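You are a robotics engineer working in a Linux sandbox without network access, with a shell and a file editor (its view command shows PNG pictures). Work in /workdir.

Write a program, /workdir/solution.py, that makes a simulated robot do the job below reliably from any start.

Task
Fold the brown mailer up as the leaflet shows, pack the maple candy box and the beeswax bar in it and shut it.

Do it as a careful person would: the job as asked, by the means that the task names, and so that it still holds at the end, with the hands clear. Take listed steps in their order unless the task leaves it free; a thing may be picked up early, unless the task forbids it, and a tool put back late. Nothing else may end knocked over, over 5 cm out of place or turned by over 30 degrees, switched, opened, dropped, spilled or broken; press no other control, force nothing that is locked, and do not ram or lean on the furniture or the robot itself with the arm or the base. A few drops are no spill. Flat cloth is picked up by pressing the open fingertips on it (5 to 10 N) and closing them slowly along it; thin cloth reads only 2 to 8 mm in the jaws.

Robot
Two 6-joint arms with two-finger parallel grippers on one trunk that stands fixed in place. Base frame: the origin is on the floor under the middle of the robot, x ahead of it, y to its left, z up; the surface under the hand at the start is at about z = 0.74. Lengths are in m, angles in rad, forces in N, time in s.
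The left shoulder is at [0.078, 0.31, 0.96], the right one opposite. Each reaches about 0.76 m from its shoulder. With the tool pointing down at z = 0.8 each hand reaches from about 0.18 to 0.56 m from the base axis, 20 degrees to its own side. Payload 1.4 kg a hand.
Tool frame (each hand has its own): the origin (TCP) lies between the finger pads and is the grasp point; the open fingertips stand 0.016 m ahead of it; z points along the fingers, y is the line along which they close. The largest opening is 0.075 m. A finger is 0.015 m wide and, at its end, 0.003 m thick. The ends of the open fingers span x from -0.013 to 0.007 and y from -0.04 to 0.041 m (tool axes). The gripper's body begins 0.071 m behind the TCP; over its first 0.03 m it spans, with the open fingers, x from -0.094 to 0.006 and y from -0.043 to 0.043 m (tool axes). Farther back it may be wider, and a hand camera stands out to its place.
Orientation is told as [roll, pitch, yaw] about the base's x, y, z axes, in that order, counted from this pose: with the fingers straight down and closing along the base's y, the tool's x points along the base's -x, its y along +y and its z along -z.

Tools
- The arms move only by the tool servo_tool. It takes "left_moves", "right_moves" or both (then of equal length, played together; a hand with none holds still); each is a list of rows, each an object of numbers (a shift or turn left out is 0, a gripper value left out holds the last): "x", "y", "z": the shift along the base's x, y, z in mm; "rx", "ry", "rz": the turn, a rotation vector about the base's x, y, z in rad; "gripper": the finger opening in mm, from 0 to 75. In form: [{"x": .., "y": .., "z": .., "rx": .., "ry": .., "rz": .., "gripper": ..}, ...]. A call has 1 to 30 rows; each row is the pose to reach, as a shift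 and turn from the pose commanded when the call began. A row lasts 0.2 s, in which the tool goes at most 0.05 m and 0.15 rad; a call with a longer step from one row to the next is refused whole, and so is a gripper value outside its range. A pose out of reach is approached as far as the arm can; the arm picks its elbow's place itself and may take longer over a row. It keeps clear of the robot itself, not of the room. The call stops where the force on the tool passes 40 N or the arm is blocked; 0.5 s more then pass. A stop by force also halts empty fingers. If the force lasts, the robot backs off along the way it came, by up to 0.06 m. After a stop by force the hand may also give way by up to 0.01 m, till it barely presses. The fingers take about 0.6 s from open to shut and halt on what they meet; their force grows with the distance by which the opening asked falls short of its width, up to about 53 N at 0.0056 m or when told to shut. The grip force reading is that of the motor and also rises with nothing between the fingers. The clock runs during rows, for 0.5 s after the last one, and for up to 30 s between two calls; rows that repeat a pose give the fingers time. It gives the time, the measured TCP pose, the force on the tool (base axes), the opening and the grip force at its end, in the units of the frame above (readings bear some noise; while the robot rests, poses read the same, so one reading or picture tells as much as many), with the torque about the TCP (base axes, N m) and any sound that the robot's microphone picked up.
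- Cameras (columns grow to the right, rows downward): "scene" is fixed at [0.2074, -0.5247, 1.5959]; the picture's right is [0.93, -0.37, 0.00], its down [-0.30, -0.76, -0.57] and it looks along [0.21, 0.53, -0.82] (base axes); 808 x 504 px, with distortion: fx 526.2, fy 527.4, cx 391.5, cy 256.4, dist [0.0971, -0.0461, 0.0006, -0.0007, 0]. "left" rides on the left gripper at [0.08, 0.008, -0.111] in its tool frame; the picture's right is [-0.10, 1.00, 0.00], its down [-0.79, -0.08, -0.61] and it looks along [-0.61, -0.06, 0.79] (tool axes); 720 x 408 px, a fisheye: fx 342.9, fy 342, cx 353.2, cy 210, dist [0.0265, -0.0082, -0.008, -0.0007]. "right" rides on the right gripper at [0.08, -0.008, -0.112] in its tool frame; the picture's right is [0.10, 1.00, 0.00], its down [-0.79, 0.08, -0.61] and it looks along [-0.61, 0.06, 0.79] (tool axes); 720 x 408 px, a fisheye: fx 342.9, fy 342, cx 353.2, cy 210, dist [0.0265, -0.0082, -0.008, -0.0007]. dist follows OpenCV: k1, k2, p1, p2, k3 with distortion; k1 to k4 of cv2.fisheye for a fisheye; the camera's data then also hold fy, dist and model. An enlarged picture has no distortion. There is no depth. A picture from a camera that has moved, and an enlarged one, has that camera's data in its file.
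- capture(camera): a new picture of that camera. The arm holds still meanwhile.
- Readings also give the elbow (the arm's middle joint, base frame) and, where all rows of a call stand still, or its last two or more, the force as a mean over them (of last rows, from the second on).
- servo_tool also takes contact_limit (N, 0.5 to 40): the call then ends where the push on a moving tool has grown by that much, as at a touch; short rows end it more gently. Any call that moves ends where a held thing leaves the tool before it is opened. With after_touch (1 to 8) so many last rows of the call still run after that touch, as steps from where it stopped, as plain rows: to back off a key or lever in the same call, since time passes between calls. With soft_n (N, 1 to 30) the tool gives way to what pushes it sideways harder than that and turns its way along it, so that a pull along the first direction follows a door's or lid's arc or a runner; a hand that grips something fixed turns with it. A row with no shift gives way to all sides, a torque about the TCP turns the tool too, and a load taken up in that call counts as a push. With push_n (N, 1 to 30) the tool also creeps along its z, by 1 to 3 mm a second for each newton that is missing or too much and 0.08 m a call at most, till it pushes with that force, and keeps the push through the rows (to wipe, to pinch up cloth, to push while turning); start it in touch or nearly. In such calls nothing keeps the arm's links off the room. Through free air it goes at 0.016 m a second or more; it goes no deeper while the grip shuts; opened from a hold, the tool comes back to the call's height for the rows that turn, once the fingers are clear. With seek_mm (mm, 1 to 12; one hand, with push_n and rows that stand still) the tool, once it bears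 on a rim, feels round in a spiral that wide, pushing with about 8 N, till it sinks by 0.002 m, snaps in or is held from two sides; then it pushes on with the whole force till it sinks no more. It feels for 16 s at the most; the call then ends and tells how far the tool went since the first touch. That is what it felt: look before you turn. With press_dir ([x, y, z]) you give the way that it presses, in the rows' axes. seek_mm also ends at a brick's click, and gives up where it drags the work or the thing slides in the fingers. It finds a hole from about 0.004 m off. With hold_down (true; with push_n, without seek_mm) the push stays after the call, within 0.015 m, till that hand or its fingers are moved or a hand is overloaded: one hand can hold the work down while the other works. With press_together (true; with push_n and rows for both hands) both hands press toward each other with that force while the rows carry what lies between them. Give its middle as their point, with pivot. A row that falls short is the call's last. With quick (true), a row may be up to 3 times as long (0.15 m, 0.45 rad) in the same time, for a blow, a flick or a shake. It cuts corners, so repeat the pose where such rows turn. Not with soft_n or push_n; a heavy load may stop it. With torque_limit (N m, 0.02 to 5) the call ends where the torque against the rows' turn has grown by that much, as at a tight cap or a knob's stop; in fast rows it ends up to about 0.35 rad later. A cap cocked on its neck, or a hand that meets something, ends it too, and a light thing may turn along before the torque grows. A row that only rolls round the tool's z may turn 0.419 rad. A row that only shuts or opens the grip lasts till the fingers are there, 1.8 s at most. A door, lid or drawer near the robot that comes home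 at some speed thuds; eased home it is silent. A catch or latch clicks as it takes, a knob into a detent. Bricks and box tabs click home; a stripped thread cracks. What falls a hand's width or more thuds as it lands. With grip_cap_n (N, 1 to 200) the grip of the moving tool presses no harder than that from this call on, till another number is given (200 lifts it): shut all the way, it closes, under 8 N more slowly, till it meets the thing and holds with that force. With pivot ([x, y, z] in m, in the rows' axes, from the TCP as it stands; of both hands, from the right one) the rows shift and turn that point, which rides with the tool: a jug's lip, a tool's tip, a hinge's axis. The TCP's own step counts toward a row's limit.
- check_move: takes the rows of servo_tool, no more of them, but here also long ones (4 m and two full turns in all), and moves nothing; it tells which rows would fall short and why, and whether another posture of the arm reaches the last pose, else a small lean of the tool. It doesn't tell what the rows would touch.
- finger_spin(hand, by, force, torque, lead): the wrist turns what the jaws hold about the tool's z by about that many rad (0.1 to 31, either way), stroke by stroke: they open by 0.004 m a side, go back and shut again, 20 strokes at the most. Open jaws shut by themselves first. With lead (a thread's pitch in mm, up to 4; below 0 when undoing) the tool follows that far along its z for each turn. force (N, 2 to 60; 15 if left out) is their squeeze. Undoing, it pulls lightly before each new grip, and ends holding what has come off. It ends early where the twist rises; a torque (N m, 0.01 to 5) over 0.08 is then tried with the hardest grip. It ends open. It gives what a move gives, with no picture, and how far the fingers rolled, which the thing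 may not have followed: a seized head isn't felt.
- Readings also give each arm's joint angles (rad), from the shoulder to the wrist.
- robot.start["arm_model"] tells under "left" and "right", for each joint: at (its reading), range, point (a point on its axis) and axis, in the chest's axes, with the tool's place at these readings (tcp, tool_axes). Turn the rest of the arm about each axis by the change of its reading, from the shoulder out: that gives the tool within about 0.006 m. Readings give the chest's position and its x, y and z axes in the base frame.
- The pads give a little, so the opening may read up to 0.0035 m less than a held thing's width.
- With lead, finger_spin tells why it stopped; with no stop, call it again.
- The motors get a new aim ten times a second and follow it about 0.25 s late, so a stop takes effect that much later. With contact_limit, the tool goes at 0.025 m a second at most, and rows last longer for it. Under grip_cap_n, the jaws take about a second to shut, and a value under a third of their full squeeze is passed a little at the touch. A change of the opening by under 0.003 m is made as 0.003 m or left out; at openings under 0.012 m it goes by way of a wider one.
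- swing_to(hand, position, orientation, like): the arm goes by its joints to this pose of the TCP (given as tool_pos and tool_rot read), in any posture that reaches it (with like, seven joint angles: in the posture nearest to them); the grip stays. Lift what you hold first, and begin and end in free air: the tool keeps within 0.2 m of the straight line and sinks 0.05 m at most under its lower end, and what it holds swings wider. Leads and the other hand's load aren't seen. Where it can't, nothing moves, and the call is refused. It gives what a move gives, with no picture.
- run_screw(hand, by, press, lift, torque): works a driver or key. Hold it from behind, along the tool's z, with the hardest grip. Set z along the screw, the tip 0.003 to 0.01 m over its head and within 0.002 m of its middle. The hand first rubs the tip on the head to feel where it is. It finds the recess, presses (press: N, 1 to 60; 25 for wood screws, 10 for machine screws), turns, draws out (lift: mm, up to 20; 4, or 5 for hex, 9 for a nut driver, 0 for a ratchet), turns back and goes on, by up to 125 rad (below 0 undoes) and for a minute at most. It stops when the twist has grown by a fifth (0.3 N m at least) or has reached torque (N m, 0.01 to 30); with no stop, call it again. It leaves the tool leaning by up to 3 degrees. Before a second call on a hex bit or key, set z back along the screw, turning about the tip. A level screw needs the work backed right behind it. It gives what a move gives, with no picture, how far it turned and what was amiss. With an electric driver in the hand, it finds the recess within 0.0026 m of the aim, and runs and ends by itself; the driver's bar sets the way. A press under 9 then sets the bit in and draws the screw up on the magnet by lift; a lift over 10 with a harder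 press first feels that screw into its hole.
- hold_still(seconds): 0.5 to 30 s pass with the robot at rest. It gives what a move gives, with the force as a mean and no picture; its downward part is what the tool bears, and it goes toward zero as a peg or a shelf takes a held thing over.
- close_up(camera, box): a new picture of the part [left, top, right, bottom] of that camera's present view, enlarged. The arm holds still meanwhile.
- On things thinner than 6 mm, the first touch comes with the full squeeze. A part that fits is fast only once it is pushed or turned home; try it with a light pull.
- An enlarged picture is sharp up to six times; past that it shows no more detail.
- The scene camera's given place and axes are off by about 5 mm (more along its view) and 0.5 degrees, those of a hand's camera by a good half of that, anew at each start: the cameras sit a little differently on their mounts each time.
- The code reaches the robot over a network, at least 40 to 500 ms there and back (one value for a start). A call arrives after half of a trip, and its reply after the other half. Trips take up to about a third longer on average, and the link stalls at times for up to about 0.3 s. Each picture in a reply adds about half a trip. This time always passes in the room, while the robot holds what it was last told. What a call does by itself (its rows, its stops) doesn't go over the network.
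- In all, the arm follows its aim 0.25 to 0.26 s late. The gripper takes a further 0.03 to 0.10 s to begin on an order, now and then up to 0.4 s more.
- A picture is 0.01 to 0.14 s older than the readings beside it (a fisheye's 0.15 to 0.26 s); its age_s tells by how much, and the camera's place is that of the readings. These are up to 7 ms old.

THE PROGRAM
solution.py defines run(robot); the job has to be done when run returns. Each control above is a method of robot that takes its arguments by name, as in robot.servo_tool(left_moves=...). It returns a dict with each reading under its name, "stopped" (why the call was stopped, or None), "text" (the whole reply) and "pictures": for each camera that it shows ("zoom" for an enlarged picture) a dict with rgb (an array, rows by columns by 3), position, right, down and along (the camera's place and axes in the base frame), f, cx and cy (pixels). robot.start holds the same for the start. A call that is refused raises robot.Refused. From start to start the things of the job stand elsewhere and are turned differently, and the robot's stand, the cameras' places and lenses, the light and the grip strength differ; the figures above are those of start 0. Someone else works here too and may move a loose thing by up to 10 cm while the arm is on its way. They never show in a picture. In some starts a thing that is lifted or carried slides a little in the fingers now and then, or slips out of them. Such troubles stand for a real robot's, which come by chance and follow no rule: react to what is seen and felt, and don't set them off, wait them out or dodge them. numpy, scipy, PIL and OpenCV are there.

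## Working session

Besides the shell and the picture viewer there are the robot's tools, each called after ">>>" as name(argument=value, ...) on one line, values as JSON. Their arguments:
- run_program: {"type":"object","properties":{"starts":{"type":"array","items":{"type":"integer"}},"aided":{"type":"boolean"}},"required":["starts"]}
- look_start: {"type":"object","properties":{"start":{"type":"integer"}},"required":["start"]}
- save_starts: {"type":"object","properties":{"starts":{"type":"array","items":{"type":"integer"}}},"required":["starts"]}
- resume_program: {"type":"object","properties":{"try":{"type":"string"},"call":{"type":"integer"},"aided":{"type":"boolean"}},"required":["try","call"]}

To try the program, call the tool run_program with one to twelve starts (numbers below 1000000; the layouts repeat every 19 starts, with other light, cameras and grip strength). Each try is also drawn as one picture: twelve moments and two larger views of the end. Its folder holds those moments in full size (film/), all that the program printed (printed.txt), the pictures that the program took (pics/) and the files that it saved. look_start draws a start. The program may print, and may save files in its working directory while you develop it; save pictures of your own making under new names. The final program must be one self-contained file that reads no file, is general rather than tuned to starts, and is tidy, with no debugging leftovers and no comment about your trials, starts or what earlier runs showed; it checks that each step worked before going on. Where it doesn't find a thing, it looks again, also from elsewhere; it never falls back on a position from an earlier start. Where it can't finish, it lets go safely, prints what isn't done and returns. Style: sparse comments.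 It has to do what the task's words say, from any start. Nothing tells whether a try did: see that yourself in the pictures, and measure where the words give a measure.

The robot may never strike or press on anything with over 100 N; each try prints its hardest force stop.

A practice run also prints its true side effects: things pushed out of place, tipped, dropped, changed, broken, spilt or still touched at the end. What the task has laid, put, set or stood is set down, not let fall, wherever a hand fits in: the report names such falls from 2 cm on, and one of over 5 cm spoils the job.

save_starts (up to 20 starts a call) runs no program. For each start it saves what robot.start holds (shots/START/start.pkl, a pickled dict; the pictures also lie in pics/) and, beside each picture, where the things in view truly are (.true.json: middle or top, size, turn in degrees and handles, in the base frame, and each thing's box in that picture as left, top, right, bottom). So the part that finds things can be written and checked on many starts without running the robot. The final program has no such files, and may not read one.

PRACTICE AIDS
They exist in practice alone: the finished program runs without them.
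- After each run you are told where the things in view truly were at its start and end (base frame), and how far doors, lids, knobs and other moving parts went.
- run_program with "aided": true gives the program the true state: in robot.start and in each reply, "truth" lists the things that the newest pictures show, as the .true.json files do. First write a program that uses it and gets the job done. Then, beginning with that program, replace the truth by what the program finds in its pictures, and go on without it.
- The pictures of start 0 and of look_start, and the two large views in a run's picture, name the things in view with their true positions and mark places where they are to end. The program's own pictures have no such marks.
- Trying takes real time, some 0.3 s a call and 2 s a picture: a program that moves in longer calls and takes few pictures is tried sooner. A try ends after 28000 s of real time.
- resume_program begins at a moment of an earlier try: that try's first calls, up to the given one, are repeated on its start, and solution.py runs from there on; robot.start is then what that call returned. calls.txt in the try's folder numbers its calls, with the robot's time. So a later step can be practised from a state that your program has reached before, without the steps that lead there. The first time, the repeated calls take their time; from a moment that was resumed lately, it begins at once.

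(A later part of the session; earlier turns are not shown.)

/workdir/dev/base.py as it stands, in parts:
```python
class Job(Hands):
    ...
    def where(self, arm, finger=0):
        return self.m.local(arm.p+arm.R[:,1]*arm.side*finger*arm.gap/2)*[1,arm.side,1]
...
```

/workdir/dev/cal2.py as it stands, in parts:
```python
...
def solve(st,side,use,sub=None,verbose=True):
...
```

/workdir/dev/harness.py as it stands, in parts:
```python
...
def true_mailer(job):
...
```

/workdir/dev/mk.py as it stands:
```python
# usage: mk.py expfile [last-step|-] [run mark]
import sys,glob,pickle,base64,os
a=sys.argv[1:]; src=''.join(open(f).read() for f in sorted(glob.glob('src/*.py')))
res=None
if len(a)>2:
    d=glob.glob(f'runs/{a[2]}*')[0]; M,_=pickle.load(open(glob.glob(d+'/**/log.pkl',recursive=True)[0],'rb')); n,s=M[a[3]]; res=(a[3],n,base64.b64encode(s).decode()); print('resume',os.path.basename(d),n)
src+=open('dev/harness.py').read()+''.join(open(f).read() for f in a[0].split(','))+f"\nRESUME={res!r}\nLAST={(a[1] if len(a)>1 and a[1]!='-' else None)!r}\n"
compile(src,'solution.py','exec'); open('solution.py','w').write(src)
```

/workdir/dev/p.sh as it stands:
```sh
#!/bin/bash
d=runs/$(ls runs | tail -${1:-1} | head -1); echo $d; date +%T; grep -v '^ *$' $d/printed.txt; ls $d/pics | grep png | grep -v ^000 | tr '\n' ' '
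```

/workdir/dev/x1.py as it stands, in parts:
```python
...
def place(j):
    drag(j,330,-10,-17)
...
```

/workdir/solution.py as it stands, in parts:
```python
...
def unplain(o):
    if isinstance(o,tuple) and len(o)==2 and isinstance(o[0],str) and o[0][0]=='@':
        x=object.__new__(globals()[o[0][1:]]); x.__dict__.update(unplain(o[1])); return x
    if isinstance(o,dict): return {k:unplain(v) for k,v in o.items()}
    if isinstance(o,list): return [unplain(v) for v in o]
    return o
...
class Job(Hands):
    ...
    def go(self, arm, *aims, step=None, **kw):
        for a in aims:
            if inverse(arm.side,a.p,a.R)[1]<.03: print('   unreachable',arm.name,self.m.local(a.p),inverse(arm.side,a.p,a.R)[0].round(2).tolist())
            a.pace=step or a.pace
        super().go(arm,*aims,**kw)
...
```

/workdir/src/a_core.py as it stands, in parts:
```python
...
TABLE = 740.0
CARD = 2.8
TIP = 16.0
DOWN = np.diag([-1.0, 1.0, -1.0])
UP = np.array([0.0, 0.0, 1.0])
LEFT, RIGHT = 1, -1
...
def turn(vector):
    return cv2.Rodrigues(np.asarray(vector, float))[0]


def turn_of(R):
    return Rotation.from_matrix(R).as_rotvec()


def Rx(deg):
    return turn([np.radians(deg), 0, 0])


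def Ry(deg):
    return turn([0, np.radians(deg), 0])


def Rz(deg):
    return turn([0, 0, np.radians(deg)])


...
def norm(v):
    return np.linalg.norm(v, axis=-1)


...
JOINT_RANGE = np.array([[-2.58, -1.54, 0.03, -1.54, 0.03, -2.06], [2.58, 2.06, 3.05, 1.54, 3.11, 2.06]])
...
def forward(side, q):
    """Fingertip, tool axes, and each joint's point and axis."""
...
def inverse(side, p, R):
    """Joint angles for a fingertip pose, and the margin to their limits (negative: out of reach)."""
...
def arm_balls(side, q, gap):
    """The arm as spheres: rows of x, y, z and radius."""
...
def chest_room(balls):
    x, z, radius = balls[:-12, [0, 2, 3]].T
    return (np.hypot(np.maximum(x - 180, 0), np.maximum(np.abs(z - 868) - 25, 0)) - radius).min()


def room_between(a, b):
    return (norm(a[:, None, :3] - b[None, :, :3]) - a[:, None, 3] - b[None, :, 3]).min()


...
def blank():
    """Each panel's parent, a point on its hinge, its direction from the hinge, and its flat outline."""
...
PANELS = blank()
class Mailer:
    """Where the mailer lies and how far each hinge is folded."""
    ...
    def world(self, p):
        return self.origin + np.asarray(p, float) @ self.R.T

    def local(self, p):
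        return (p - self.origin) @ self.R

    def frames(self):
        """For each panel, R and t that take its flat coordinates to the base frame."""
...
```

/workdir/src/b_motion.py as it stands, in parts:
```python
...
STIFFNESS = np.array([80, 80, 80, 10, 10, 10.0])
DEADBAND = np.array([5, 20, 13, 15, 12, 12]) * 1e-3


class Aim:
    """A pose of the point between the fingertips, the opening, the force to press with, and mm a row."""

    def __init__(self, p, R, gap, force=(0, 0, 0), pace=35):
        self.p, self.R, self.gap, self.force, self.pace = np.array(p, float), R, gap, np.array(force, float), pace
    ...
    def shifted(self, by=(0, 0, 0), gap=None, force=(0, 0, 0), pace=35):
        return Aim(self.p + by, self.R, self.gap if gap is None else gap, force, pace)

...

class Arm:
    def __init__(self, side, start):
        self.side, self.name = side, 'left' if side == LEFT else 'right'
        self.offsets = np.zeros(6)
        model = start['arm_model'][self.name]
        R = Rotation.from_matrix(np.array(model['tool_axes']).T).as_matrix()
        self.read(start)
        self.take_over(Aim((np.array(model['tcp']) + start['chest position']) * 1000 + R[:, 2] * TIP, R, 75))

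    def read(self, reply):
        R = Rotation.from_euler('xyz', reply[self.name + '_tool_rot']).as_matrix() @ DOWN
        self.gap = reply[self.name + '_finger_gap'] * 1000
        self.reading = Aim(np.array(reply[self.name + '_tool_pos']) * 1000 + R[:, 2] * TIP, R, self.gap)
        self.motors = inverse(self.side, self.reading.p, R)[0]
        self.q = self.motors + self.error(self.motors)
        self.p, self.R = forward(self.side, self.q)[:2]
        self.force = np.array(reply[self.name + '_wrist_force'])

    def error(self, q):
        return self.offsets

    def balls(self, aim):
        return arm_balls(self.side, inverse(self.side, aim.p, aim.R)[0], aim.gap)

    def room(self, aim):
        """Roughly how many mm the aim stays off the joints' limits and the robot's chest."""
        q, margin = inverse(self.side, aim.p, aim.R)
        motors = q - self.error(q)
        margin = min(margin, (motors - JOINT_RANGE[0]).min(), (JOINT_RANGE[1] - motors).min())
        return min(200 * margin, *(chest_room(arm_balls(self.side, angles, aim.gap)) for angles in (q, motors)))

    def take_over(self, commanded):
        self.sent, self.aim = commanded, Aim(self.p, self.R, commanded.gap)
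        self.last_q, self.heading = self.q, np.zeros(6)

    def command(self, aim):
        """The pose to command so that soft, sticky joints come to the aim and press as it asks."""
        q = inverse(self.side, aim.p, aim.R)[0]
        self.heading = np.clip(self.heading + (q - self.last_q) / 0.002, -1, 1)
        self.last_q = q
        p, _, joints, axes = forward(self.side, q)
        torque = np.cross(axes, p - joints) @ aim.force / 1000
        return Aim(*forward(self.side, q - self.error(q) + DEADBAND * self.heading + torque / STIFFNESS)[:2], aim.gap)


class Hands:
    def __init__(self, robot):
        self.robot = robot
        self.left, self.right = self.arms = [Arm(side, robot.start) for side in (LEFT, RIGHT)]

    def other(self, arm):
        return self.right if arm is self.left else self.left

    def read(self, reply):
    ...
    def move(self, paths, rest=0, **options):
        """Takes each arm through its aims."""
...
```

View /workdir/dev/a.png

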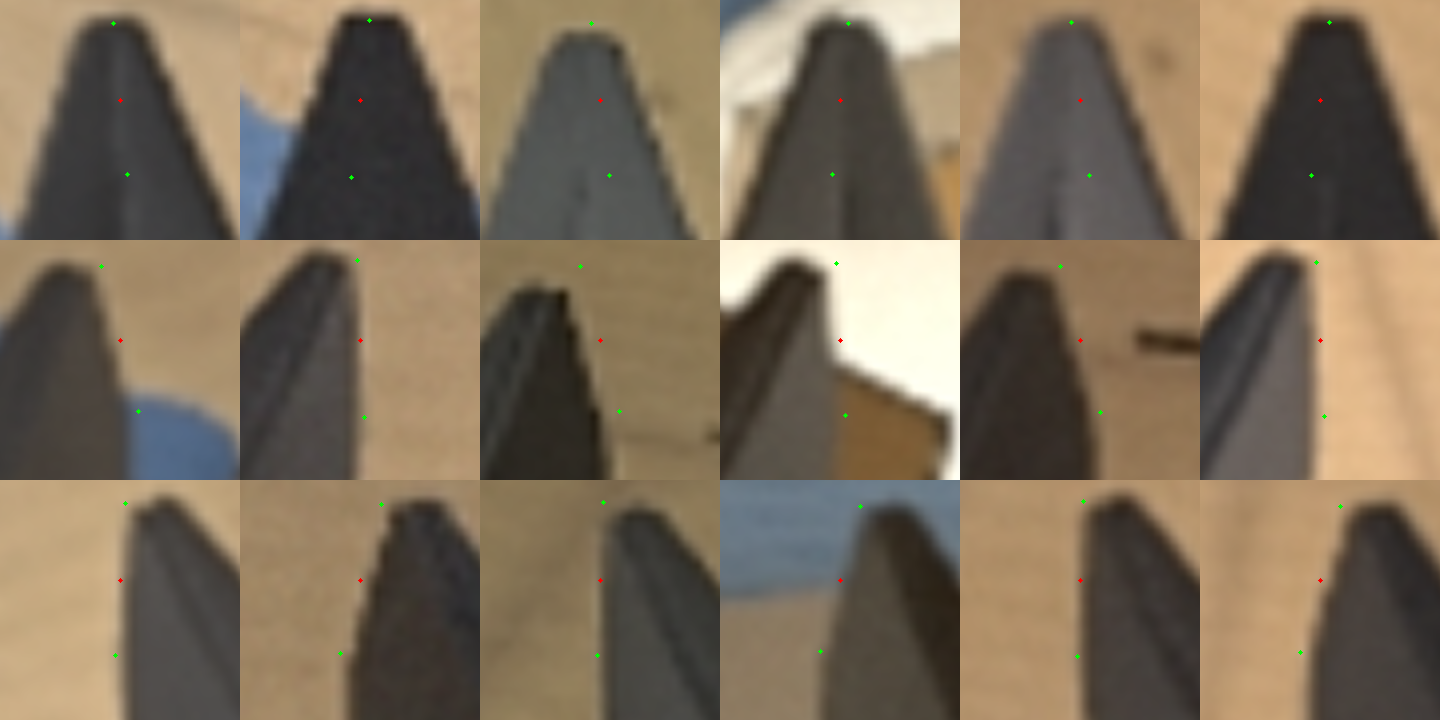

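```bash
cd /workdir && python3 - <<'EOF'
s=open('src/b_motion.py').read()
a=s.index("class Arm:"); b=s.index("class Hands:")
s=s[:a]+'''class Arm:
    """One arm. Its trim holds what the motors' readings miss: six joint offsets, a shift of the hand,
    a tilt of the arm's foot, and a shift and turn of the camera on its mount."""

    def __init__(self, side, start):
        self.side, self.name = side, 'left' if side == LEFT else 'right'
        self.trim = USUAL_TRIM.copy()
        model = start['arm_model'][self.name]
        R = Rotation.from_matrix(np.array(model['tool_axes']).T).as_matrix()
        self.sent = Aim((np.array(model['tcp']) + start['chest position']) * 1000 + R[:, 2] * TIP, R, 75)
        self.read(start)
        self.take_over(self.sent)
        view = View(start['pictures'][self.name])
        self.mount = (view.p - self.reading.p) @ self.reading.R, self.reading.R.T @ view.R

    def read(self, reply):
        R = Rotation.from_euler('xyz', reply[self.name + '_tool_rot']).as_matrix() @ DOWN
        self.gap = reply[self.name + '_finger_gap'] * 1000
        self.reading = Aim(np.array(reply[self.name + '_tool_pos']) * 1000 + R[:, 2] * TIP, R, self.gap)
        self.motors = inverse(self.side, self.reading.p, R)[0]
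        self.torque = STIFFNESS * (inverse(self.side, self.sent.p, self.sent.R)[0] - self.motors)
        self.q = self.motors + self.error(self.motors, self.torque, self.trim)
        self.p, self.R = forward(self.side, self.q)[:2]
        self.force = np.array(reply[self.name + '_wrist_force'])

    def error(self, motors, torque, trim):
        """How far the joints truly stand from the motors."""
        p, R, joints, axes = forward(self.side, motors)
        jacobian = np.r_[np.cross(axes, p - joints).T, axes.T]
        tilt = np.radians([*trim[9:11], 0])
        shift, lean = np.linalg.solve(jacobian, np.c_[[*trim[6:9], 0, 0, 0], [*np.cross(tilt, p - joints[0]), *tilt]]).T
        centres = np.array([joints[1:3].mean(0), joints[2:4].mean(0), joints[4], p + R @ [-44, 0, -120]])
        levers = WEIGHTS @ centres - WEIGHTS.sum(1)[:, None] * joints
        load = (np.cross(UP, levers) * axes).sum(1) / 1000 - torque
        return (np.radians(trim[:6] + GIVE * load + PLAY * np.tanh(load / 0.1))
                + shift / max(1, np.abs(shift).max() / 0.168) + lean)

    def motors_for(self, q, torque=0):
        motors = q
        for _ in range(3):
            motors = q - self.error(motors, torque, self.trim)
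        return motors

    def camera(self, motors, torque, trim):
        p, R = forward(self.side, motors + self.error(motors, torque, trim))[:2]
        return p + R @ (self.mount[0] + trim[11:14]), R @ turn(np.radians(trim[14:])) @ self.mount[1]

    def balls(self, aim):
        return arm_balls(self.side, inverse(self.side, aim.p, aim.R)[0], aim.gap)

    def room(self, aim):
        """Roughly how many mm the aim stays off the joints' limits and the robot's chest."""
        q, margin = inverse(self.side, aim.p, aim.R)
        motors = q - self.error(q, 0, self.trim)
        margin = min(margin, (motors - JOINT_RANGE[0]).min(), (JOINT_RANGE[1] - motors).min())
        return min(200 * margin, *(chest_room(arm_balls(self.side, angles, aim.gap)) for angles in (q, motors)))

    def take_over(self, commanded):
        self.sent, self.aim = commanded, Aim(self.p, self.R, commanded.gap)
        self.last_q, self.heading = self.q, np.zeros(6)

    def command(self, aim):
        """The pose to command so that soft, sticky joints come to the aim and press as it asks."""
        q = inverse(self.side, aim.p, aim.R)[0]
        self.heading = np.clip(self.heading + (q - self.last_q) / 0.002, -1, 1)
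        self.last_q = q
        p, _, joints, axes = forward(self.side, q)
        torque = np.cross(axes, p - joints) @ aim.force / 1000 + STIFFNESS * DEADBAND * self.heading
        return Aim(*forward(self.side, self.motors_for(q, torque) + torque / STIFFNESS)[:2], aim.gap)


'''+s[b:]
s=s.replace('''DEADBAND = np.array([5, 20, 13, 15, 12, 12]) * 1e-3
''','''DEADBAND = np.array([5, 20, 13, 15, 12, 12]) * 1e-3
GIVE = np.array([0.05, 0.05, 0.03, 0.27, 0.2, 0.15])
PLAY = np.array([0.12, 0, 0, 0.13, 0.15, 0.06])
WEIGHTS = (np.arange(6)[:, None] <= [1, 2, 3, 5]) * [14.4, 9.6, 8.5, 6.9]
USUAL_TRIM = np.array([0] * 10 + [-0.85] + [0] * 6)
TRIM_SPREAD = np.array([0.8, 0.5, 0.5, 3, 3, 3, 15, 8, 5, 0.3, 0.2, 2.5, 2.5, 2.5, 0.3, 0.3, 0.3])
''')
open('src/b_motion.py','w').write(s)
EOF
cat > src/c_vision.py <<'EOF'


# ---------------------------------------------------------------- seeing

class View:
    """A picture and its camera."""

    def __init__(self, picture, pose=None):
        self.lens = picture
        self.p, self.R = pose or (np.array(picture['position']) * 1000, Rotation.from_matrix(
            np.c_[picture['right'], picture['down'], picture['along']]).as_matrix())
        self.rgb = cv2.GaussianBlur(picture['rgb'].astype(np.float32), (0, 0), 0.7)
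        red, _, blue = np.moveaxis(self.rgb, 2, 0)
        self.warmth = (red - blue) / (red + blue + 10)
        card = (self.warmth > 0.12) & (self.warmth < 0.4)
        self.blueness = blue - red * (np.median(blue[card] / red[card]) if card.any() else 0.6)

    def pixels(self, points, pose=None):
        p, R = pose or (self.p, self.R)
        x, y, z = np.moveaxis((points - p) @ R, -1, 0)
        k = self.lens.get('dist', [0] * 4)
        if self.lens.get('model') == 'fisheye':
            r = np.hypot(x, y) + 1e-9
            angle = np.minimum(np.arctan2(r, z), 1.45)
            gain = angle * np.polyval([*k[::-1], 1], angle ** 2) / r
            x, y = x * gain, y * gain
        else:
            x, y = x / z, y / z
            r2 = np.minimum(x * x + y * y, 1.2)
            gain = 1 + k[0] * r2 + k[1] * r2 ** 2 + 2 * k[2] * y + 2 * k[3] * x
            x, y = x * gain + k[3] * r2, y * gain + k[2] * r2
        f = self.lens['f']
        return np.stack([x * f + self.lens['cx'], y * self.lens.get('fy', f) + self.lens['cy']], -1)


def sample(image, pixels):
    return map_coordinates(image, [pixels[..., 1], pixels[..., 0]], order=1)


def rim(step=3):
    """Points round each panel in flat coordinates: the panel's number, the point, and the way out of the panel."""
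    rows = []
    for number, (_, _, _, outline) in enumerate(PANELS.values()):
        for a, b in zip(outline, np.roll(outline, -1, 0)):
            count, along = max(1, round(norm(b - a) / step)), (b - a) / norm(b - a)
            rows += [(number, *(a + (b - a) * (i + 0.5) / count), CARD / 2, -along[1], along[0], 0) for i in range(count)]
    rows = np.array(rows)
    return rows[:, 0].astype(int), rows[:, 1:4], rows[:, 4:]


RIM_PANEL, RIM, RIM_OUT = rim()


def placed(mailer, panel, points):
    R, t = map(np.array, zip(*mailer.frames().values()))
    return np.einsum('nij,...nj->...ni', R[panel], points) + t[panel]


def match_edges(mailer, view, reach):
    """Where the mailer's outline meets the blue table top near where it is expected."""
    half = UP * CARD / 2
    middle, along, out, over, under = view.pixels(placed(mailer, RIM_PANEL, np.array(
        [RIM, RIM + np.cross(RIM_OUT, UP), RIM + RIM_OUT, RIM + half, RIM - half])))
    normal = (along - middle)[:, ::-1] * [1, -1]
    normal *= (np.sign(((out - middle) * normal).sum(1)) / (norm(normal) + 1e-9))[:, None]
    upper = (((over - under) * normal).sum(1) > 0)[:, None]
    edge = np.where(upper, over, under)
    cover = np.zeros(view.warmth.shape, np.uint8)
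    for number in range(len(PANELS)):
        for face in (over, under):
            cv2.fillPoly(cover, [np.round(face[RIM_PANEL == number]).astype(np.int32)], 1)
    free = np.flatnonzero(sample(cover, edge + normal * 3) + sample(cover, edge + normal * 7) == 0)
    steps = np.arange(-reach - 3, reach + 3.1, 0.5)
    line = edge[free, None] + steps[:, None] * normal[free, None]
    warmth, blueness = sample(view.warmth, line), sample(view.blueness, line)
    level = (blueness[:, :-13] + blueness[:, 13:]) / 2
    before, after = level - blueness[:, 6:-7], level - blueness[:, 7:-6]
    crossing = (warmth[:, :-13] > 0.08) & (warmth[:, 13:] < -0.1) & (before > 0) & (after <= 0)
    offsets = np.where(crossing, steps[6:-7] + 0.5 * before / (np.abs(before - after) + 1e-9), 1e3)
    offset = offsets[np.arange(len(free)), np.abs(offsets).argmin(1)]
    found, offset = free[offset < 1e3], offset[offset < 1e3]
    return (RIM_PANEL[found], (RIM + np.where(upper, half, -half))[found],
            edge[found] + normal[found] * offset[:, None], normal[found])


def fit(mailer, views, spread, slack=(0.7, 0.12), reaches=(20, 12, 7, 4, 3)):
    """Moves the values named in spread, and each camera within its slack, till the outline fits the pictures.

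    Returns the mailer and the number of outline points that fit; the views are corrected in place."""
    poses = [(view.p, view.R) for view in views]
    scale = np.r_[list(spread.values()), np.tile(np.repeat(slack, 3), len(views))]

    def unpack(x):
        x = x * scale
        changed = mailer.changed({key: mailer[key] + dx for key, dx in zip(spread, x)})
        return changed, [(p + dx[:3], turn(np.radians(dx[3:])) @ R)
                         for (p, R), dx in zip(poses, x[len(spread):].reshape(-1, 6))]

    def misses(x):
        changed, cameras = unpack(x)
        return np.concatenate([((view.pixels(placed(changed, panel, points), camera) - pixels) * normal).sum(1)
                               for view, camera, (panel, points, pixels, normal) in zip(views, cameras, matches)])

    x, fitted = np.zeros(len(scale)), mailer
    for reach in reaches:
        matches = [match_edges(fitted, view, reach) for view in views]
        r = misses(x)
        J = np.array([misses(x + e * 1e-3) - r for e in np.eye(len(x))]).T / 1e-3
        step = np.zeros(len(x))
        for _ in range(8):
            weight = 1 / np.hypot(1, (r + J @ step) * 8 / reach) / (reach / 3) ** 2
            step = -np.linalg.solve(J.T * weight @ J + np.eye(len(x)), J.T @ (weight * r) + x)
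        x = x + step
        fitted, cameras = unpack(x)
        for view, camera in zip(views, cameras):
            view.p, view.R = camera
    return fitted, int((np.abs(misses(x)) < 0.8).sum())


CELL = 4
GRID = np.stack([*np.meshgrid(np.arange(-100, 1000, CELL), np.arange(-700, 700, CELL), indexing='ij')], -1)
GRID = np.concatenate([GRID, np.full((*GRID.shape[:2], 1), TABLE)], -1)


def find_blank(view):
    """The flat blank's place, by sliding its shape over the table."""
    warmth = sample(view.warmth, view.pixels(GRID))
    card, blue = ((warmth > 0.08) & (warmth < 0.45)).astype(np.float32), (warmth < -0.1).astype(np.float32)
    results = []
    for yaw in range(-60, 61, 4):
        shape = np.zeros((161, 161), np.float32)
        for _, _, _, outline in PANELS.values():
            cv2.fillPoly(shape, [np.round((outline @ Rz(yaw)[:2, :2].T)[:, ::-1] / CELL + 80).astype(np.int32)], 1)
        margin = cv2.dilate(shape, np.ones((11, 11))) - shape
        score = cv2.filter2D(card - 3 * blue, -1, shape) + cv2.filter2D(2 * (blue - card), -1, margin)
        results.append((score.max(), *GRID[np.unravel_index(score.argmax(), score.shape)][:2], yaw))
    return Mailer(dict(zip(('x', 'y', 'yaw'), max(results)[1:])))
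EOF
cat > dev/t.py <<'EOF'
import pickle,glob,time
exec(''.join(open(f).read() for f in sorted(glob.glob('src/[abc]*.py'))))
np.set_printoptions(precision=1,suppress=True,linewidth=200)
P=pickle.load(open('dev/poses.pkl','rb'))
for st in range(19):
    S=pickle.load(open(f'shots/{st}/start.pkl','rb')); c,a,_=P[st]; t=time.time()
    v=View(S['pictures']['scene']); m=find_blank(v); t1=time.time(); m2,n=fit(m,[v],dict(x=30,y=30,yaw=10))
    print(st,m.origin[:2]-c[:2]*1000,round(m['yaw']-np.degrees(a),1),m2.origin[:2]-c[:2]*1000,round(m2['yaw']-np.degrees(a),1),n,round(t1-t,2),round(time.time()-t1,2))
EOF
python3 dev/t.py
```

```text
0 [-3.3  3.8] 0.6 [-7.5  0.1] 0.2 301 0.33 0.03
1 [-1.4 -4.3] 0.6 [ 7.7 -8.5] 0.5 387 0.32 0.03
2 [11.3 20. ] 0.2 [ 4.1 -0.1] -0.0 387 0.31 0.03
3 [  0.1 -12. ] -0.3 [-2.7 -4.6] -0.3 313 0.31 0.03
4 [ 1.3 -7.8] -1.7 [ 2.5 -8.1] 0.0 469 0.31 0.03
5 [20.7  7.6] -0.5 [ 9.7 -9.9] -0.7 310 0.32 0.03
6 [-5.   9.4] -0.2 [-4.7  1.5] -0.1 502 0.32 0.03
7 [4.7 5. ] 0.2 [ -5.2 -10.8] 0.1 488 0.31 0.03
8 [6.  7.5] -1.7 [2.9 9.5] -0.1 461 0.33 0.03
9 [-13.2   7.3] -1.3 [-4.6  1.9] -0.2 406 0.32 0.03
10 [-5.4 -8. ] -0.1 [-7.5  2.7] 0.1 326 0.31 0.03
11 [  8.7 -22.8] -0.7 [  2.5 -10.5] -0.3 429 0.31 0.03
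12 [-3.4 -4.7] 0.1 [-4.6 -0.4] -0.1 384 0.31 0.03
13 [-2.6 -9.1] -2.5 [-2.3 -7.8] -0.6 343 0.32 0.03
14 [-2.1  3.1] 0.2 [1.5 1.3] 0.3 388 0.31 0.03
15 [ 7.4 13. ] -1.9 [-4.8 -1. ] -0.1 289 0.31 0.03
16 [17.  21.6] -1.2 [5.8 1.5] 0.0 484 0.32 0.03
17 [ 5.2 -2.3] -1.4 [ 0.8 -3.2] 0.3 357 0.31 0.03
18 [-7.2 -1. ] 1.6 [-7.9  1.3] 0.3 193 0.32 0.03
```

```bash
cd /workdir && cat > src/d_job.py <<'EOF'


# ---------------------------------------------------------------- working with both hands

SURVEY = [(330, 200, 200, 0, 0, 45), (290, 140, 190, 10, -15, 0), (400, 250, 170, 0, 10, 100),
          (450, 150, 90, 25, 15, 80), (340, 300, 110, 0, -5, 75), (290, 150, 75, 30, -15, 50),
          (330, 90, 70, 55, -10, 10), (350, 100, 130, 35, -10, -25), (400, 80, 70, 45, 10, 60),
          (310, 130, 70, 30, 0, 110), (380, 200, 70, 5, 10, 70), (350, 170, 150, 15, 0, 90)]


class Workplace(Hands):
    """The hands, and what is known of the things on the table."""

    def at(self, arm, u, v, z, out=0, near=0, spin=0, yaw=0, roll=0, gap=0, finger=0, force=(0, 0, 0), pace=35, m=None):
        """An aim in the mailer's frame, with v counted toward the arm's own side.

        The hand leans out to that side and near to the robot; finger picks the pad that goes to the point."""
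        m, side = m or self.m, arm.side
        R = m.R @ Ry(-roll) @ Rz(yaw * side) @ Rx(-out * side) @ Ry(-near) @ Rz(-spin * side) @ DOWN
        return Aim(m.world([u, v * side, z]) - R[:, 1] * side * finger * gap / 2, R, gap,
                   m.R @ (np.array(force) * [1, side, 1]), pace)

    def view(self, arm):
        reply = self.robot.capture(camera=arm.name)
        return View(reply['pictures'][arm.name], arm.camera(arm.motors, arm.torque, arm.trim))

    def calibrate(self):
        """Finds both arms' trims from pictures of the flat blank."""
        shots = []
        middle = Mailer({'x': 0, 'y': 0.6 * self.m['y'], 'yaw': 0})
        for posture in SURVEY:
            self.move({arm: [self.at(arm, *posture, gap=75, m=middle)] for arm in self.arms}, rest=2)
            for arm in self.arms:
                view = self.view(arm)
                if fit(self.m, [view], {}, (25, 5), (50, 40, 30, 30, 20, 14, 10, 6, 3, 3))[1] > 150:
                    shots.append((arm, arm.motors, arm.torque, self.m.local(view.p), self.m.R.T @ view.R))

        def unpack(x):
            trims = dict(zip(self.arms, USUAL_TRIM + x[3:].reshape(2, -1) * TRIM_SPREAD))
            return trims, self.m.changed({k: self.m[k] + d for k, d in zip(('x', 'y', 'yaw'), x[:3] * [6, 6, 0.4])})

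        def misses(x):
            trims, m = unpack(x)
            rows = [x]
            for arm, motors, torque, p_seen, R_seen in shots:
                p, R = arm.camera(motors, torque, trims[arm])
                rows += [(m.local(p + R[:, 2] * 150) - p_seen - R_seen[:, 2] * 150) / 0.7,
                         np.degrees(turn_of(m.R.T @ R @ R_seen.T)) / 0.12]
            return np.concatenate(rows)

        solution = least_squares(misses, np.zeros(3 + 2 * len(USUAL_TRIM)), loss='soft_l1', f_scale=2, ftol=1e-3)
        trims, self.m = unpack(solution.x)
        print('cal', len(shots), np.sqrt(np.mean(solution.fun ** 2)), self.m.origin, self.m['yaw'], *trims.values(), sep='\n')  #D
        for arm in self.arms:
            arm.trim = trims[arm]
            arm.read(self.reply)
            arm.take_over(arm.sent)
EOF
cat > dev/base.py <<'EOF'


class Job(Workplace):
    def __init__(self, robot):
        super().__init__(robot)
        self.gauge=(0,0,0,0,0)
        v=View(robot.start['pictures']['scene']); self.m=fit(find_blank(v),[v],dict(x=30,y=30,yaw=10))[0]
    def look(self):
        t=true_mailer(self); x0,y0,dx,dy,da=self.gauge; p=Rz(da)@(t.origin-[x0,y0,0])+[x0+dx,y0+dy,0]
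        self.m=t.changed(dict(x=p[0],y=p[1],yaw=t['yaw']+da))
    def where(self, arm, finger=0):
        return self.m.local(arm.p+arm.R[:,1]*arm.side*finger*arm.gap/2)*[1,arm.side,1]
    def press(self, arm, u, v, force=22, yaw=0, gap=70, out=40, high=50):
        aim=self.at(arm,u,v,6,out=out,spin=90,yaw=yaw,gap=gap)
        self.go(arm,aim.shifted(UP*high),aim.shifted(UP*12,pace=20),aim.shifted(-UP*1,pace=4),aim.shifted(-UP*1,force=-UP*force))
    def go(self, arm, *aims, step=None, **kw):
        for a in aims:
            if inverse(arm.side,a.p,a.R)[1]<.03: print('   unreachable',arm.name,self.m.local(a.p),inverse(arm.side,a.p,a.R)[0].round(2).tolist())
            a.pace=step or a.pace
        super().go(arm,*aims,**kw)
    def lift(self, arm, by=40):
        self.go(arm,arm.aim.shifted(),arm.aim.shifted(UP*by))
def cal(j):
    t=true_mailer(j); j.calibrate(); j.gauge=(t['x'],t['y'],j.m['x']-t['x'],j.m['y']-t['y'],j.m['yaw']-t['yaw']); print('gauge',np.array(j.gauge))
EOF
sed -i 's/^STEPS=.*/STEPS=[cal,place,wing,lid_up,place2,front,front2]/' dev/x1.py
cat > dev/t.py <<'EOF'
import pickle,glob,time
exec(''.join(open(f).read() for f in sorted(glob.glob('src/*.py'))))
class R: start=pickle.load(open('shots/4/start.pkl','rb'))
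j=Workplace(R)
for y in (-86,0,60):
    m=Mailer(dict(x=0,y=y,yaw=0)); print(y)
    for p in SURVEY:
        A=[j.at(a,*p,gap=75,m=m) for a in j.arms]; B=[a.balls(x) for a,x in zip(j.arms,A)]
        print('  ',p,[round(a.room(x)) for a,x in zip(j.arms,A)],round(room_between(*B)),round(max((b[:,0]+b[:,3]).max() for b in B)),round(min((b[:,2]-b[:,3]).min() for b in B))-740)
EOF
python3 dev/t.py
```

```text
-86
   (330, 200, 200, 0, 0, 45) [49, 62] 215 449 201
   (290, 140, 190, 10, -15, 0) [38, 33] 180 466 183
   (400, 250, 170, 0, 10, 100) [114, 68] 301 448 164
   (450, 150, 90, 25, 15, 80) [195, 173] 181 499 82
   (340, 300, 110, 0, -5, 75) [110, 110] 402 454 108
   (290, 150, 75, 30, -15, 50) [77, 76] 201 450 55
   (330, 90, 70, 55, -10, 10) [74, 73] 137 489 37
   (350, 100, 130, 35, -10, -25) [146, 94] 135 508 111
   (400, 80, 70, 45, 10, 60) [144, 144] 121 475 57
   (310, 130, 70, 30, 0, 110) [60, 56] 163 382 62
   (380, 200, 70, 5, 10, 70) [138, 138] 215 450 65
   (350, 170, 150, 15, 0, 90) [121, 106] 199 437 150
0
   (330, 200, 200, 0, 0, 45) [59, 59] 215 445 201
   (290, 140, 190, 10, -15, 0) [39, 39] 180 463 183
   (400, 250, 170, 0, 10, 100) [122, 122] 301 446 164
   (450, 150, 90, 25, 15, 80) [201, 201] 181 499 82
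   (340, 300, 110, 0, -5, 75) [110, 110] 402 455 108
   (290, 150, 75, 30, -15, 50) [76, 76] 201 450 55
   (330, 90, 70, 55, -10, 10) [74, 74] 137 491 37
   (350, 100, 130, 35, -10, -25) [127, 127] 135 507 111
   (400, 80, 70, 45, 10, 60) [144, 144] 121 468 57
   (310, 130, 70, 30, 0, 110) [60, 60] 163 376 62
   (380, 200, 70, 5, 10, 70) [138, 138] 215 446 65
   (350, 170, 150, 15, 0, 90) [118, 118] 199 433 150
60
   (330, 200, 200, 0, 0, 45) [62, 53] 215 448 201
   (290, 140, 190, 10, -15, 0) [35, 39] 180 465 183
   (400, 250, 170, 0, 10, 100) [85, 118] 301 448 164
   (450, 150, 90, 25, 15, 80) [188, 201] 181 499 82
   (340, 300, 110, 0, -5, 75) [110, 110] 402 455 108
   (290, 150, 75, 30, -15, 50) [76, 76] 201 451 55
   (330, 90, 70, 55, -10, 10) [73, 74] 137 491 37
   (350, 100, 130, 35, -10, -25) [104, 145] 135 508 111
   (400, 80, 70, 45, 10, 60) [144, 144] 121 473 57
   (310, 130, 70, 30, 0, 110) [60, 60] 163 381 62
   (380, 200, 70, 5, 10, 70) [138, 138] 215 449 65
   (350, 170, 150, 15, 0, 90) [111, 122] 199 437 150
```

```bash
cd /workdir && sed -i 's/(330, 90, 70, 55, -10, 10)/(330, 90, 90, 55, -10, 10)/; s/(290, 140, 190, 10, -15, 0)/(305, 140, 190, 10, -15, 0)/' src/d_job.py && python3 dev/mk.py dev/base.py,dev/x1.py cal
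```

```text
(no output)
```

>>> run_program(starts=[4,1,17], aided=true)

```text
start 4: the program ran to its end; ended at 39 s after 36 calls; force stops 0; side effects: none; picture: runs/036_start4/film.png
truly, at the start (base frame, m): brown mailer middle [0.419, 0.02, 0.741], turned -72.0 degrees; maple candy box middle [0.542, 0.26, 0.749], turned -105.0 degrees; brown mailer inside top [0.423, 0.021, 0.743], turned -72.0 degrees; beeswax bar middle [0.485, -0.336, 0.748], turned 107.0 degrees; brown mailer right front ear middle [0.372, -0.109, 0.741], turned to -0.0 degrees (shut 90.0, open 0.0); brown mailer front wall middle [0.338, -0.006, 0.741], turned to 0.0 degrees (shut 90.0, open 0.0); brown mailer right outer wall middle [0.455, -0.094, 0.741], turned to -0.0 degrees (shut 90.0, open 0.0); brown mailer right wall top middle [0.466, -0.128, 0.741], turned to 0.0 degrees (shut 90.0, open 0.0); brown mailer right inner wall middle [0.476, -0.16, 0.741], turned to 0.0 degrees (shut 90.0, open 0.0); brown mailer left front ear middle [0.306, 0.098, 0.741], turned to -0.0 degrees (shut 90.0, open 0.0); brown mailer right back ear middle [0.532, -0.058, 0.741], turned to 0.0 degrees (shut 90.0, open 0.0); brown mailer back wall middle [0.5, 0.046, 0.741], turned to -0.0 degrees (shut 90.0, open 0.0); brown mailer left outer wall middle [0.382, 0.134, 0.741], turned to -0.0 degrees (shut 90.0, open 0.0); brown mailer left inner wall middle [0.361, 0.2, 0.741], turned to 0.0 degrees (shut 90.0, open 0.0); brown mailer left wall top middle [0.372, 0.167, 0.741], turned to 0.0 degrees (shut 90.0, open 0.0); brown mailer right lid wing middle [0.611, -0.024, 0.741], turned to 0.0 degrees (shut 90.0, open 0.0)
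truly, at the end (base frame, m): brown mailer middle [0.419, 0.02, 0.741], turned -72.0 degrees; maple candy box middle [0.542, 0.26, 0.749], turned -105.0 degrees; brown mailer inside top [0.423, 0.021, 0.743], turned -72.0 degrees; beeswax bar middle [0.485, -0.336, 0.748], turned 107.0 degrees; brown mailer left inner wall middle [0.361, 0.2, 0.741], turned to 0.0 degrees (shut 90.0, open 0.0); brown mailer left wall top middle [0.372, 0.167, 0.741], turned to 0.0 degrees (shut 90.0, open 0.0); brown mailer right front ear middle [0.372, -0.109, 0.741], turned to -0.0 degrees (shut 90.0, open 0.0); brown mailer left outer wall middle [0.382, 0.134, 0.741], turned to -0.0 degrees (shut 90.0, open 0.0); brown mailer left front ear middle [0.306, 0.098, 0.741], turned to -0.0 degrees (shut 90.0, open 0.0); brown mailer right wall top middle [0.466, -0.128, 0.741], turned to 0.0 degrees (shut 90.0, open 0.0); brown mailer right inner wall middle [0.476, -0.16, 0.741], turned to 0.0 degrees (shut 90.0, open 0.0); brown mailer left back ear middle [0.466, 0.149, 0.741], turned to 0.0 degrees (shut 90.0, open 0.0); brown mailer right outer wall middle [0.455, -0.094, 0.741], turned to -0.0 degrees (shut 90.0, open 0.0); brown mailer front wall middle [0.338, -0.006, 0.741], turned to 0.0 degrees (shut 90.0, open 0.0); brown mailer left lid wing middle [0.55, 0.167, 0.741], turned to 0.0 degrees (shut 90.0, open 0.0); brown mailer back wall middle [0.5, 0.046, 0.741], turned to -0.0 degrees (shut 90.0, open 0.0)
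truly, parts that move: brown mailer right front ear turns from 90 (shut) to 0 (open) degrees: -0 at the start, -0 to -0 on the way, -0 at the end; brown mailer front wall turns from 90 (shut) to 0 (open) degrees: 0 at the start, 0 to 0 on the way, 0 at the end; brown mailer right outer wall turns from 90 (shut) to 0 (open) degrees: -0 at the start, -0 to -0 on the way, -0 at the end; brown mailer right wall top turns from 90 (shut) to 0 (open) degrees: 0 at the start, 0 to 0 on the way, 0 at the end; brown mailer right inner wall turns from 90 (shut) to 0 (open) degrees: 0 at the start, 0 to 0 on the way, 0 at the end; brown mailer left front ear turns from 90 (shut) to 0 (open) degrees: -0 at the start, -0 to -0 on the way, -0 at the end; brown mailer right back ear turns from 90 (shut) to 0 (open) degrees: 0 at the start, 0 to 0 on the way, 0 at the end; brown mailer back wall turns from 90 (shut) to 0 (open) degrees: -0 at the start, -0 to -0 on the way, -0 at the end

start 1: the program ran to its end; ended at 45 s after 36 calls; force stops 0; side effects: none; picture: runs/036_start1/film.png
truly, at the start (base frame, m): brown mailer middle [0.337, -0.004, 0.741], turned -107.0 degrees; maple candy box middle [0.325, 0.377, 0.749], turned -147.0 degrees; brown mailer inside top [0.341, -0.005, 0.743], turned -107.0 degrees; beeswax bar middle [0.572, -0.384, 0.748], turned -78.0 degrees; brown mailer right wall top middle [0.293, -0.152, 0.741], turned to 0.0 degrees (shut 90.0, open 0.0); brown mailer right outer wall middle [0.303, -0.119, 0.741], turned to -0.0 degrees (shut 90.0, open 0.0); brown mailer left front ear middle [0.288, 0.124, 0.741], turned to -0.0 degrees (shut 90.0, open 0.0); brown mailer right inner wall middle [0.284, -0.185,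 0.741], turned to 0.0 degrees (shut 90.0, open 0.0); brown mailer right back ear middle [0.387, -0.132, 0.741], turned to 0.0 degrees (shut 90.0, open 0.0); brown mailer front wall middle [0.256, 0.021, 0.741], turned to 0.0 degrees (shut 90.0, open 0.0); brown mailer right front ear middle [0.226, -0.084, 0.741], turned to -0.0 degrees (shut 90.0, open 0.0); brown mailer left outer wall middle [0.372, 0.111, 0.741], turned to -0.0 degrees (shut 90.0, open 0.0); brown mailer left wall top middle [0.382, 0.145, 0.741], turned to 0.0 degrees (shut 90.0, open 0.0); brown mailer left inner wall middle [0.391, 0.178, 0.741], turned to 0.0 degrees (shut 90.0, open 0.0); brown mailer back wall middle [0.42, -0.028, 0.741], turned to -0.0 degrees (shut 90.0, open 0.0); brown mailer right lid wing middle [0.472, -0.148, 0.741], turned to 0.0 degrees (shut 90.0, open 0.0)
truly, at the end (base frame, m): brown mailer middle [0.337, -0.004, 0.741], turned -107.0 degrees; maple candy box middle [0.325, 0.377, 0.749], turned -147.0 degrees; brown mailer inside top [0.341, -0.005, 0.743], turned -107.0 degrees; beeswax bar middle [0.572, -0.384, 0.748], turned -78.0 degrees; brown mailer left inner wall middle [0.391, 0.178, 0.741], turned to 0.0 degrees (shut 90.0, open 0.0); brown mailer left wall top middle [0.382, 0.145, 0.741], turned to 0.0 degrees (shut 90.0, open 0.0); brown mailer left outer wall middle [0.372, 0.111, 0.741], turned to -0.0 degrees (shut 90.0, open 0.0); brown mailer left front ear middle [0.288, 0.124, 0.741], turned to -0.0 degrees (shut 90.0, open 0.0); brown mailer right back ear middle [0.387, -0.132, 0.741], turned to 0.0 degrees (shut 90.0, open 0.0); brown mailer right wall top middle [0.293, -0.152, 0.741], turned to 0.0 degrees (shut 90.0, open 0.0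); brown mailer right inner wall middle [0.284, -0.185, 0.741], turned to 0.0 degrees (shut 90.0, open 0.0); brown mailer right outer wall middle [0.303, -0.119, 0.741], turned to -0.0 degrees (shut 90.0, open 0.0); brown mailer right lid wing middle [0.472, -0.148, 0.741], turned to 0.0 degrees (shut 90.0, open 0.0); brown mailer left back ear middle [0.449, 0.077, 0.741], turned to 0.0 degrees (shut 90.0, open 0.0); brown mailer right front ear middle [0.226, -0.084, 0.741], turned to -0.0 degrees (shut 90.0, open 0.0); brown mailer back wall middle [0.42, -0.028, 0.741], turned to -0.0 degrees (shut 90.0, open 0.0)
truly, parts that move: brown mailer right wall top turns from 90 (shut) to 0 (open) degrees: 0 at the start, 0 to 0 on the way, 0 at the end; brown mailer right outer wall turns from 90 (shut) to 0 (open) degrees: -0 at the start, -0 to -0 on the way, -0 at the end; brown mailer left front ear turns from 90 (shut) to 0 (open) degrees: -0 at the start, -0 to -0 on the way, -0 at the end; brown mailer right inner wall turns from 90 (shut) to 0 (open) degrees: 0 at the start, 0 to 0 on the way, 0 at the end; brown mailer right back ear turns from 90 (shut) to 0 (open) degrees: 0 at the start, 0 to 0 on the way, 0 at the end; brown mailer front wall turns from 90 (shut) to 0 (open) degrees: 0 at the start, 0 to 0 on the way, 0 at the end; brown mailer right front ear turns from 90 (shut) to 0 (open) degrees: -0 at the start, -0 to -0 on the way, -0 at the end; brown mailer left outer wall turns from 90 (shut) to 0 (open) degrees: -0 at the start, -0 to -0 on the way, -0 at the end

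start 17: the program ran to its end; ended at 54 s after 36 calls; force stops 0; side effects: none; picture: runs/036_start17/film.png
truly, at the start (base frame, m): brown mailer middle [0.255, 0.002, 0.741], turned -113.0 degrees; maple candy box middle [0.313, 0.281, 0.749], turned 131.0 degrees; brown mailer inside top [0.259, 0.001, 0.743], turned -113.0 degrees; beeswax bar middle [0.41, -0.349, 0.748], turned -18.0 degrees; brown mailer left outer wall middle [0.301, 0.113, 0.741], turned to -0.0 degrees (shut 90.0, open 0.0); brown mailer left front ear middle [0.219, 0.135, 0.741], turned to -0.0 degrees (shut 90.0, open 0.0); brown mailer left wall top middle [0.315, 0.145, 0.741], turned to 0.0 degrees (shut 90.0, open 0.0); brown mailer front wall middle [0.176, 0.035, 0.741], turned to 0.0 degrees (shut 90.0, open 0.0); brown mailer left back ear middle [0.374, 0.07, 0.741], turned to 0.0 degrees (shut 90.0, open 0.0); brown mailer left inner wall middle [0.328, 0.177, 0.741], turned to 0.0 degrees (shut 90.0, open 0.0); brown mailer back wall middle [0.334, -0.031, 0.741], turned to -0.0 degrees (shut 90.0, open 0.0); brown mailer right back ear middle [0.291, -0.13, 0.741], turned to 0.0 degrees (shut 90.0, open 0.0); brown mailer right lid wing middle [0.373, -0.155, 0.741], turned to 0.0 degrees (shut 90.0, open 0.0); brown mailer right wall top middle [0.195, -0.141, 0.741], turned to 0.0 degrees (shut 90.0, open 0.0); brown mailer right outer wall middle [0.209, -0.108, 0.741], turned to -0.0 degrees (shut 90.0, open 0.0); brown mailer right inner wall middle [0.182, -0.172, 0.741], turned to 0.0 degrees (shut 90.0, open 0.0)
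truly, at the end (base frame, m): brown mailer middle [0.255, 0.002, 0.741], turned -113.0 degrees; maple candy box middle [0.313, 0.281, 0.749], turned 131.0 degrees; brown mailer inside top [0.259, 0.001, 0.743], turned -113.0 degrees; beeswax bar middle [0.41, -0.349, 0.748], turned -18.0 degrees; brown mailer left inner wall middle [0.328, 0.177, 0.741], turned to 0.0 degrees (shut 90.0, open 0.0); brown mailer right lid wing middle [0.373, -0.155, 0.741], turned to 0.0 degrees (shut 90.0, open 0.0); brown mailer left wall top middle [0.315, 0.145, 0.741], turned to 0.0 degrees (shut 90.0, open 0.0); brown mailer left outer wall middle [0.301, 0.113, 0.741], turned to -0.0 degrees (shut 90.0, open 0.0); brown mailer right back ear middle [0.291, -0.13, 0.741], turned to 0.0 degrees (shut 90.0, open 0.0); brown mailer left back ear middle [0.374, 0.07, 0.741], turned to 0.0 degrees (shut 90.0, open 0.0); brown mailer lid middle [0.411, -0.063, 0.741], turned to -0.0 degrees (shut 90.0, open 0.0); brown mailer left front ear middle [0.219, 0.135, 0.741], turned to -0.0 degrees (shut 90.0, open 0.0); brown mailer back wall middle [0.334, -0.031, 0.741], turned to -0.0 degrees (shut 90.0, open 0.0); brown mailer tuck flap middle [0.485, -0.094, 0.741], turned to -0.0 degrees (shut 90.0, open 0.0); brown mailer right outer wall middle [0.209, -0.108, 0.741], turned to -0.0 degrees (shut 90.0, open 0.0); brown mailer right wall top middle [0.195, -0.141, 0.741], turned to 0.0 degrees (shut 90.0, open 0.0)
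truly, parts that move: brown mailer left outer wall turns from 90 (shut) to 0 (open) degrees: -0 at the start, -0 to -0 on the way, -0 at the end; brown mailer left front ear turns from 90 (shut) to 0 (open) degrees: -0 at the start, -0 to -0 on the way, -0 at the end; brown mailer left wall top turns from 90 (shut) to 0 (open) degrees: 0 at the start, 0 to 0 on the way, 0 at the end; brown mailer front wall turns from 90 (shut) to 0 (open) degrees: 0 at the start, 0 to 0 on the way, 0 at the end; brown mailer left back ear turns from 90 (shut) to 0 (open) degrees: 0 at the start, 0 to 0 on the way, 0 at the end; brown mailer left inner wall turns from 90 (shut) to 0 (open) degrees: 0 at the start, 0 to 0 on the way, 0 at the end; brown mailer back wall turns from 90 (shut) to 0 (open) degrees: -0 at the start, -0 to -0 on the way, -0 at the end; brown mailer right back ear turns from 90 (shut) to 0 (open) degrees: 0 at the start, 0 to 0 on the way, 0 at the end
```

```bash
cd /workdir && for i in 1 2 3; do dev/p.sh $i | grep -v png; done; cat > dev/t.py <<'EOF'
import pickle,glob,time
exec(open('solution.py').read())
D=pickle.load(open('dev/cal1.pkl','rb'))
for st in (4,1,17):
    M,_=pickle.load(open(f'runs/036_start{st}/log.pkl','rb')); d=unplain(pickle.loads(M['cal'][1])[0]); m=d['m']
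    for a in d['arms']:
        E=[]
        for o in D[st][2]:
            if o['side']!=a.side: continue
            p,R=a.camera(o['q'],STIFFNESS*(o['qc']-o['q']),a.trim); C=o['locR']@o['mR']
            E.append(m.local(p+R[:,2]*150)-o['loc']-o['locR']@o['mt']-C[:,2]*150)
        print(st,a.side,np.sqrt(np.mean(np.array(E)**2,0)),np.abs(E).max(0))
EOF
python3 dev/t.py
```

```text
runs/036_start4
10:20:41
cal
23
0.7074535897224924
[419.5  14.9 740. ]
17.502774559214117
[ 0.3  0.   0.3  2.4  1.3  0.8 13.4 -4.4 -2.9 -0.  -0.9  0.3 -5.1 -0.9  0.3 -0.   0.1]
[ 0.3  0.1  0.2  1.4  1.8 -4.1  5.3  2.6 -3.4 -0.  -1.  -3.4 -0.2  1.1  0.  -0.  -0. ]
gauge [419.   20.    0.5  -5.1  -0.5]
 36    38s MARK cal   | 419,20,0,18d,t0 
real 47
runs/036_start17
10:20:41
cal
22
0.7046191716165643
[256.3   0.2 740. ]
-22.466308557915042
[ 0.1 -0.  -0.   0.8 -0.5 -0.5  3.3 -4.4 -2.1  0.2 -0.8 -2.2 -0.3 -2.2 -0.1 -0.2  0. ]
[ 0.7  0.1  0.5 -1.1  1.6 -1.7  1.8  1.9  0.5 -0.1 -0.9  0.7  0.9  0.1  0.  -0.6 -0. ]
gauge [255.    2.    1.3  -1.8   0.5]
 36    53s MARK cal   | 255,2,0,-23d,t0 
real 53
runs/036_start1
10:20:41
cal
22
0.7635817598153034
[341.1  -9.7 740. ]
-16.378082278475112
[ 0.6  0.   0.2  6.9  1.5 -1.1 31.9 -7.3 -5.8  0.7 -0.9 -1.8 -0.4 -2.5 -0.  -0.5 -0. ]
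[ 0.8  0.1  0.1  0.1  2.1 -2.4  6.6 -1.2 -1.8 -0.1 -0.9  2.6  2.2  0.6  0.  -0.1 -0.1]
gauge [337.   -4.    4.1  -5.7   0.6]
 36    44s MARK cal   | 337,-4,0,-17d,t0 
real 50
4 1 [0.6 1.1 0.7] [1.6 2.4 1.5]
4 -1 [0.5 0.9 0.5] [2.1 2.2 1.9]
1 1 [1.4 2.7 1.2] [3.6 7.6 2.7]
1 -1 [0.6 0.8 0.5] [1.5 2.5 1.4]
17 1 [0.4 0.7 0.7] [1.  1.6 1.5]
17 -1 [0.5 0.6 0.7] [1.6 1.8 1.7]
```

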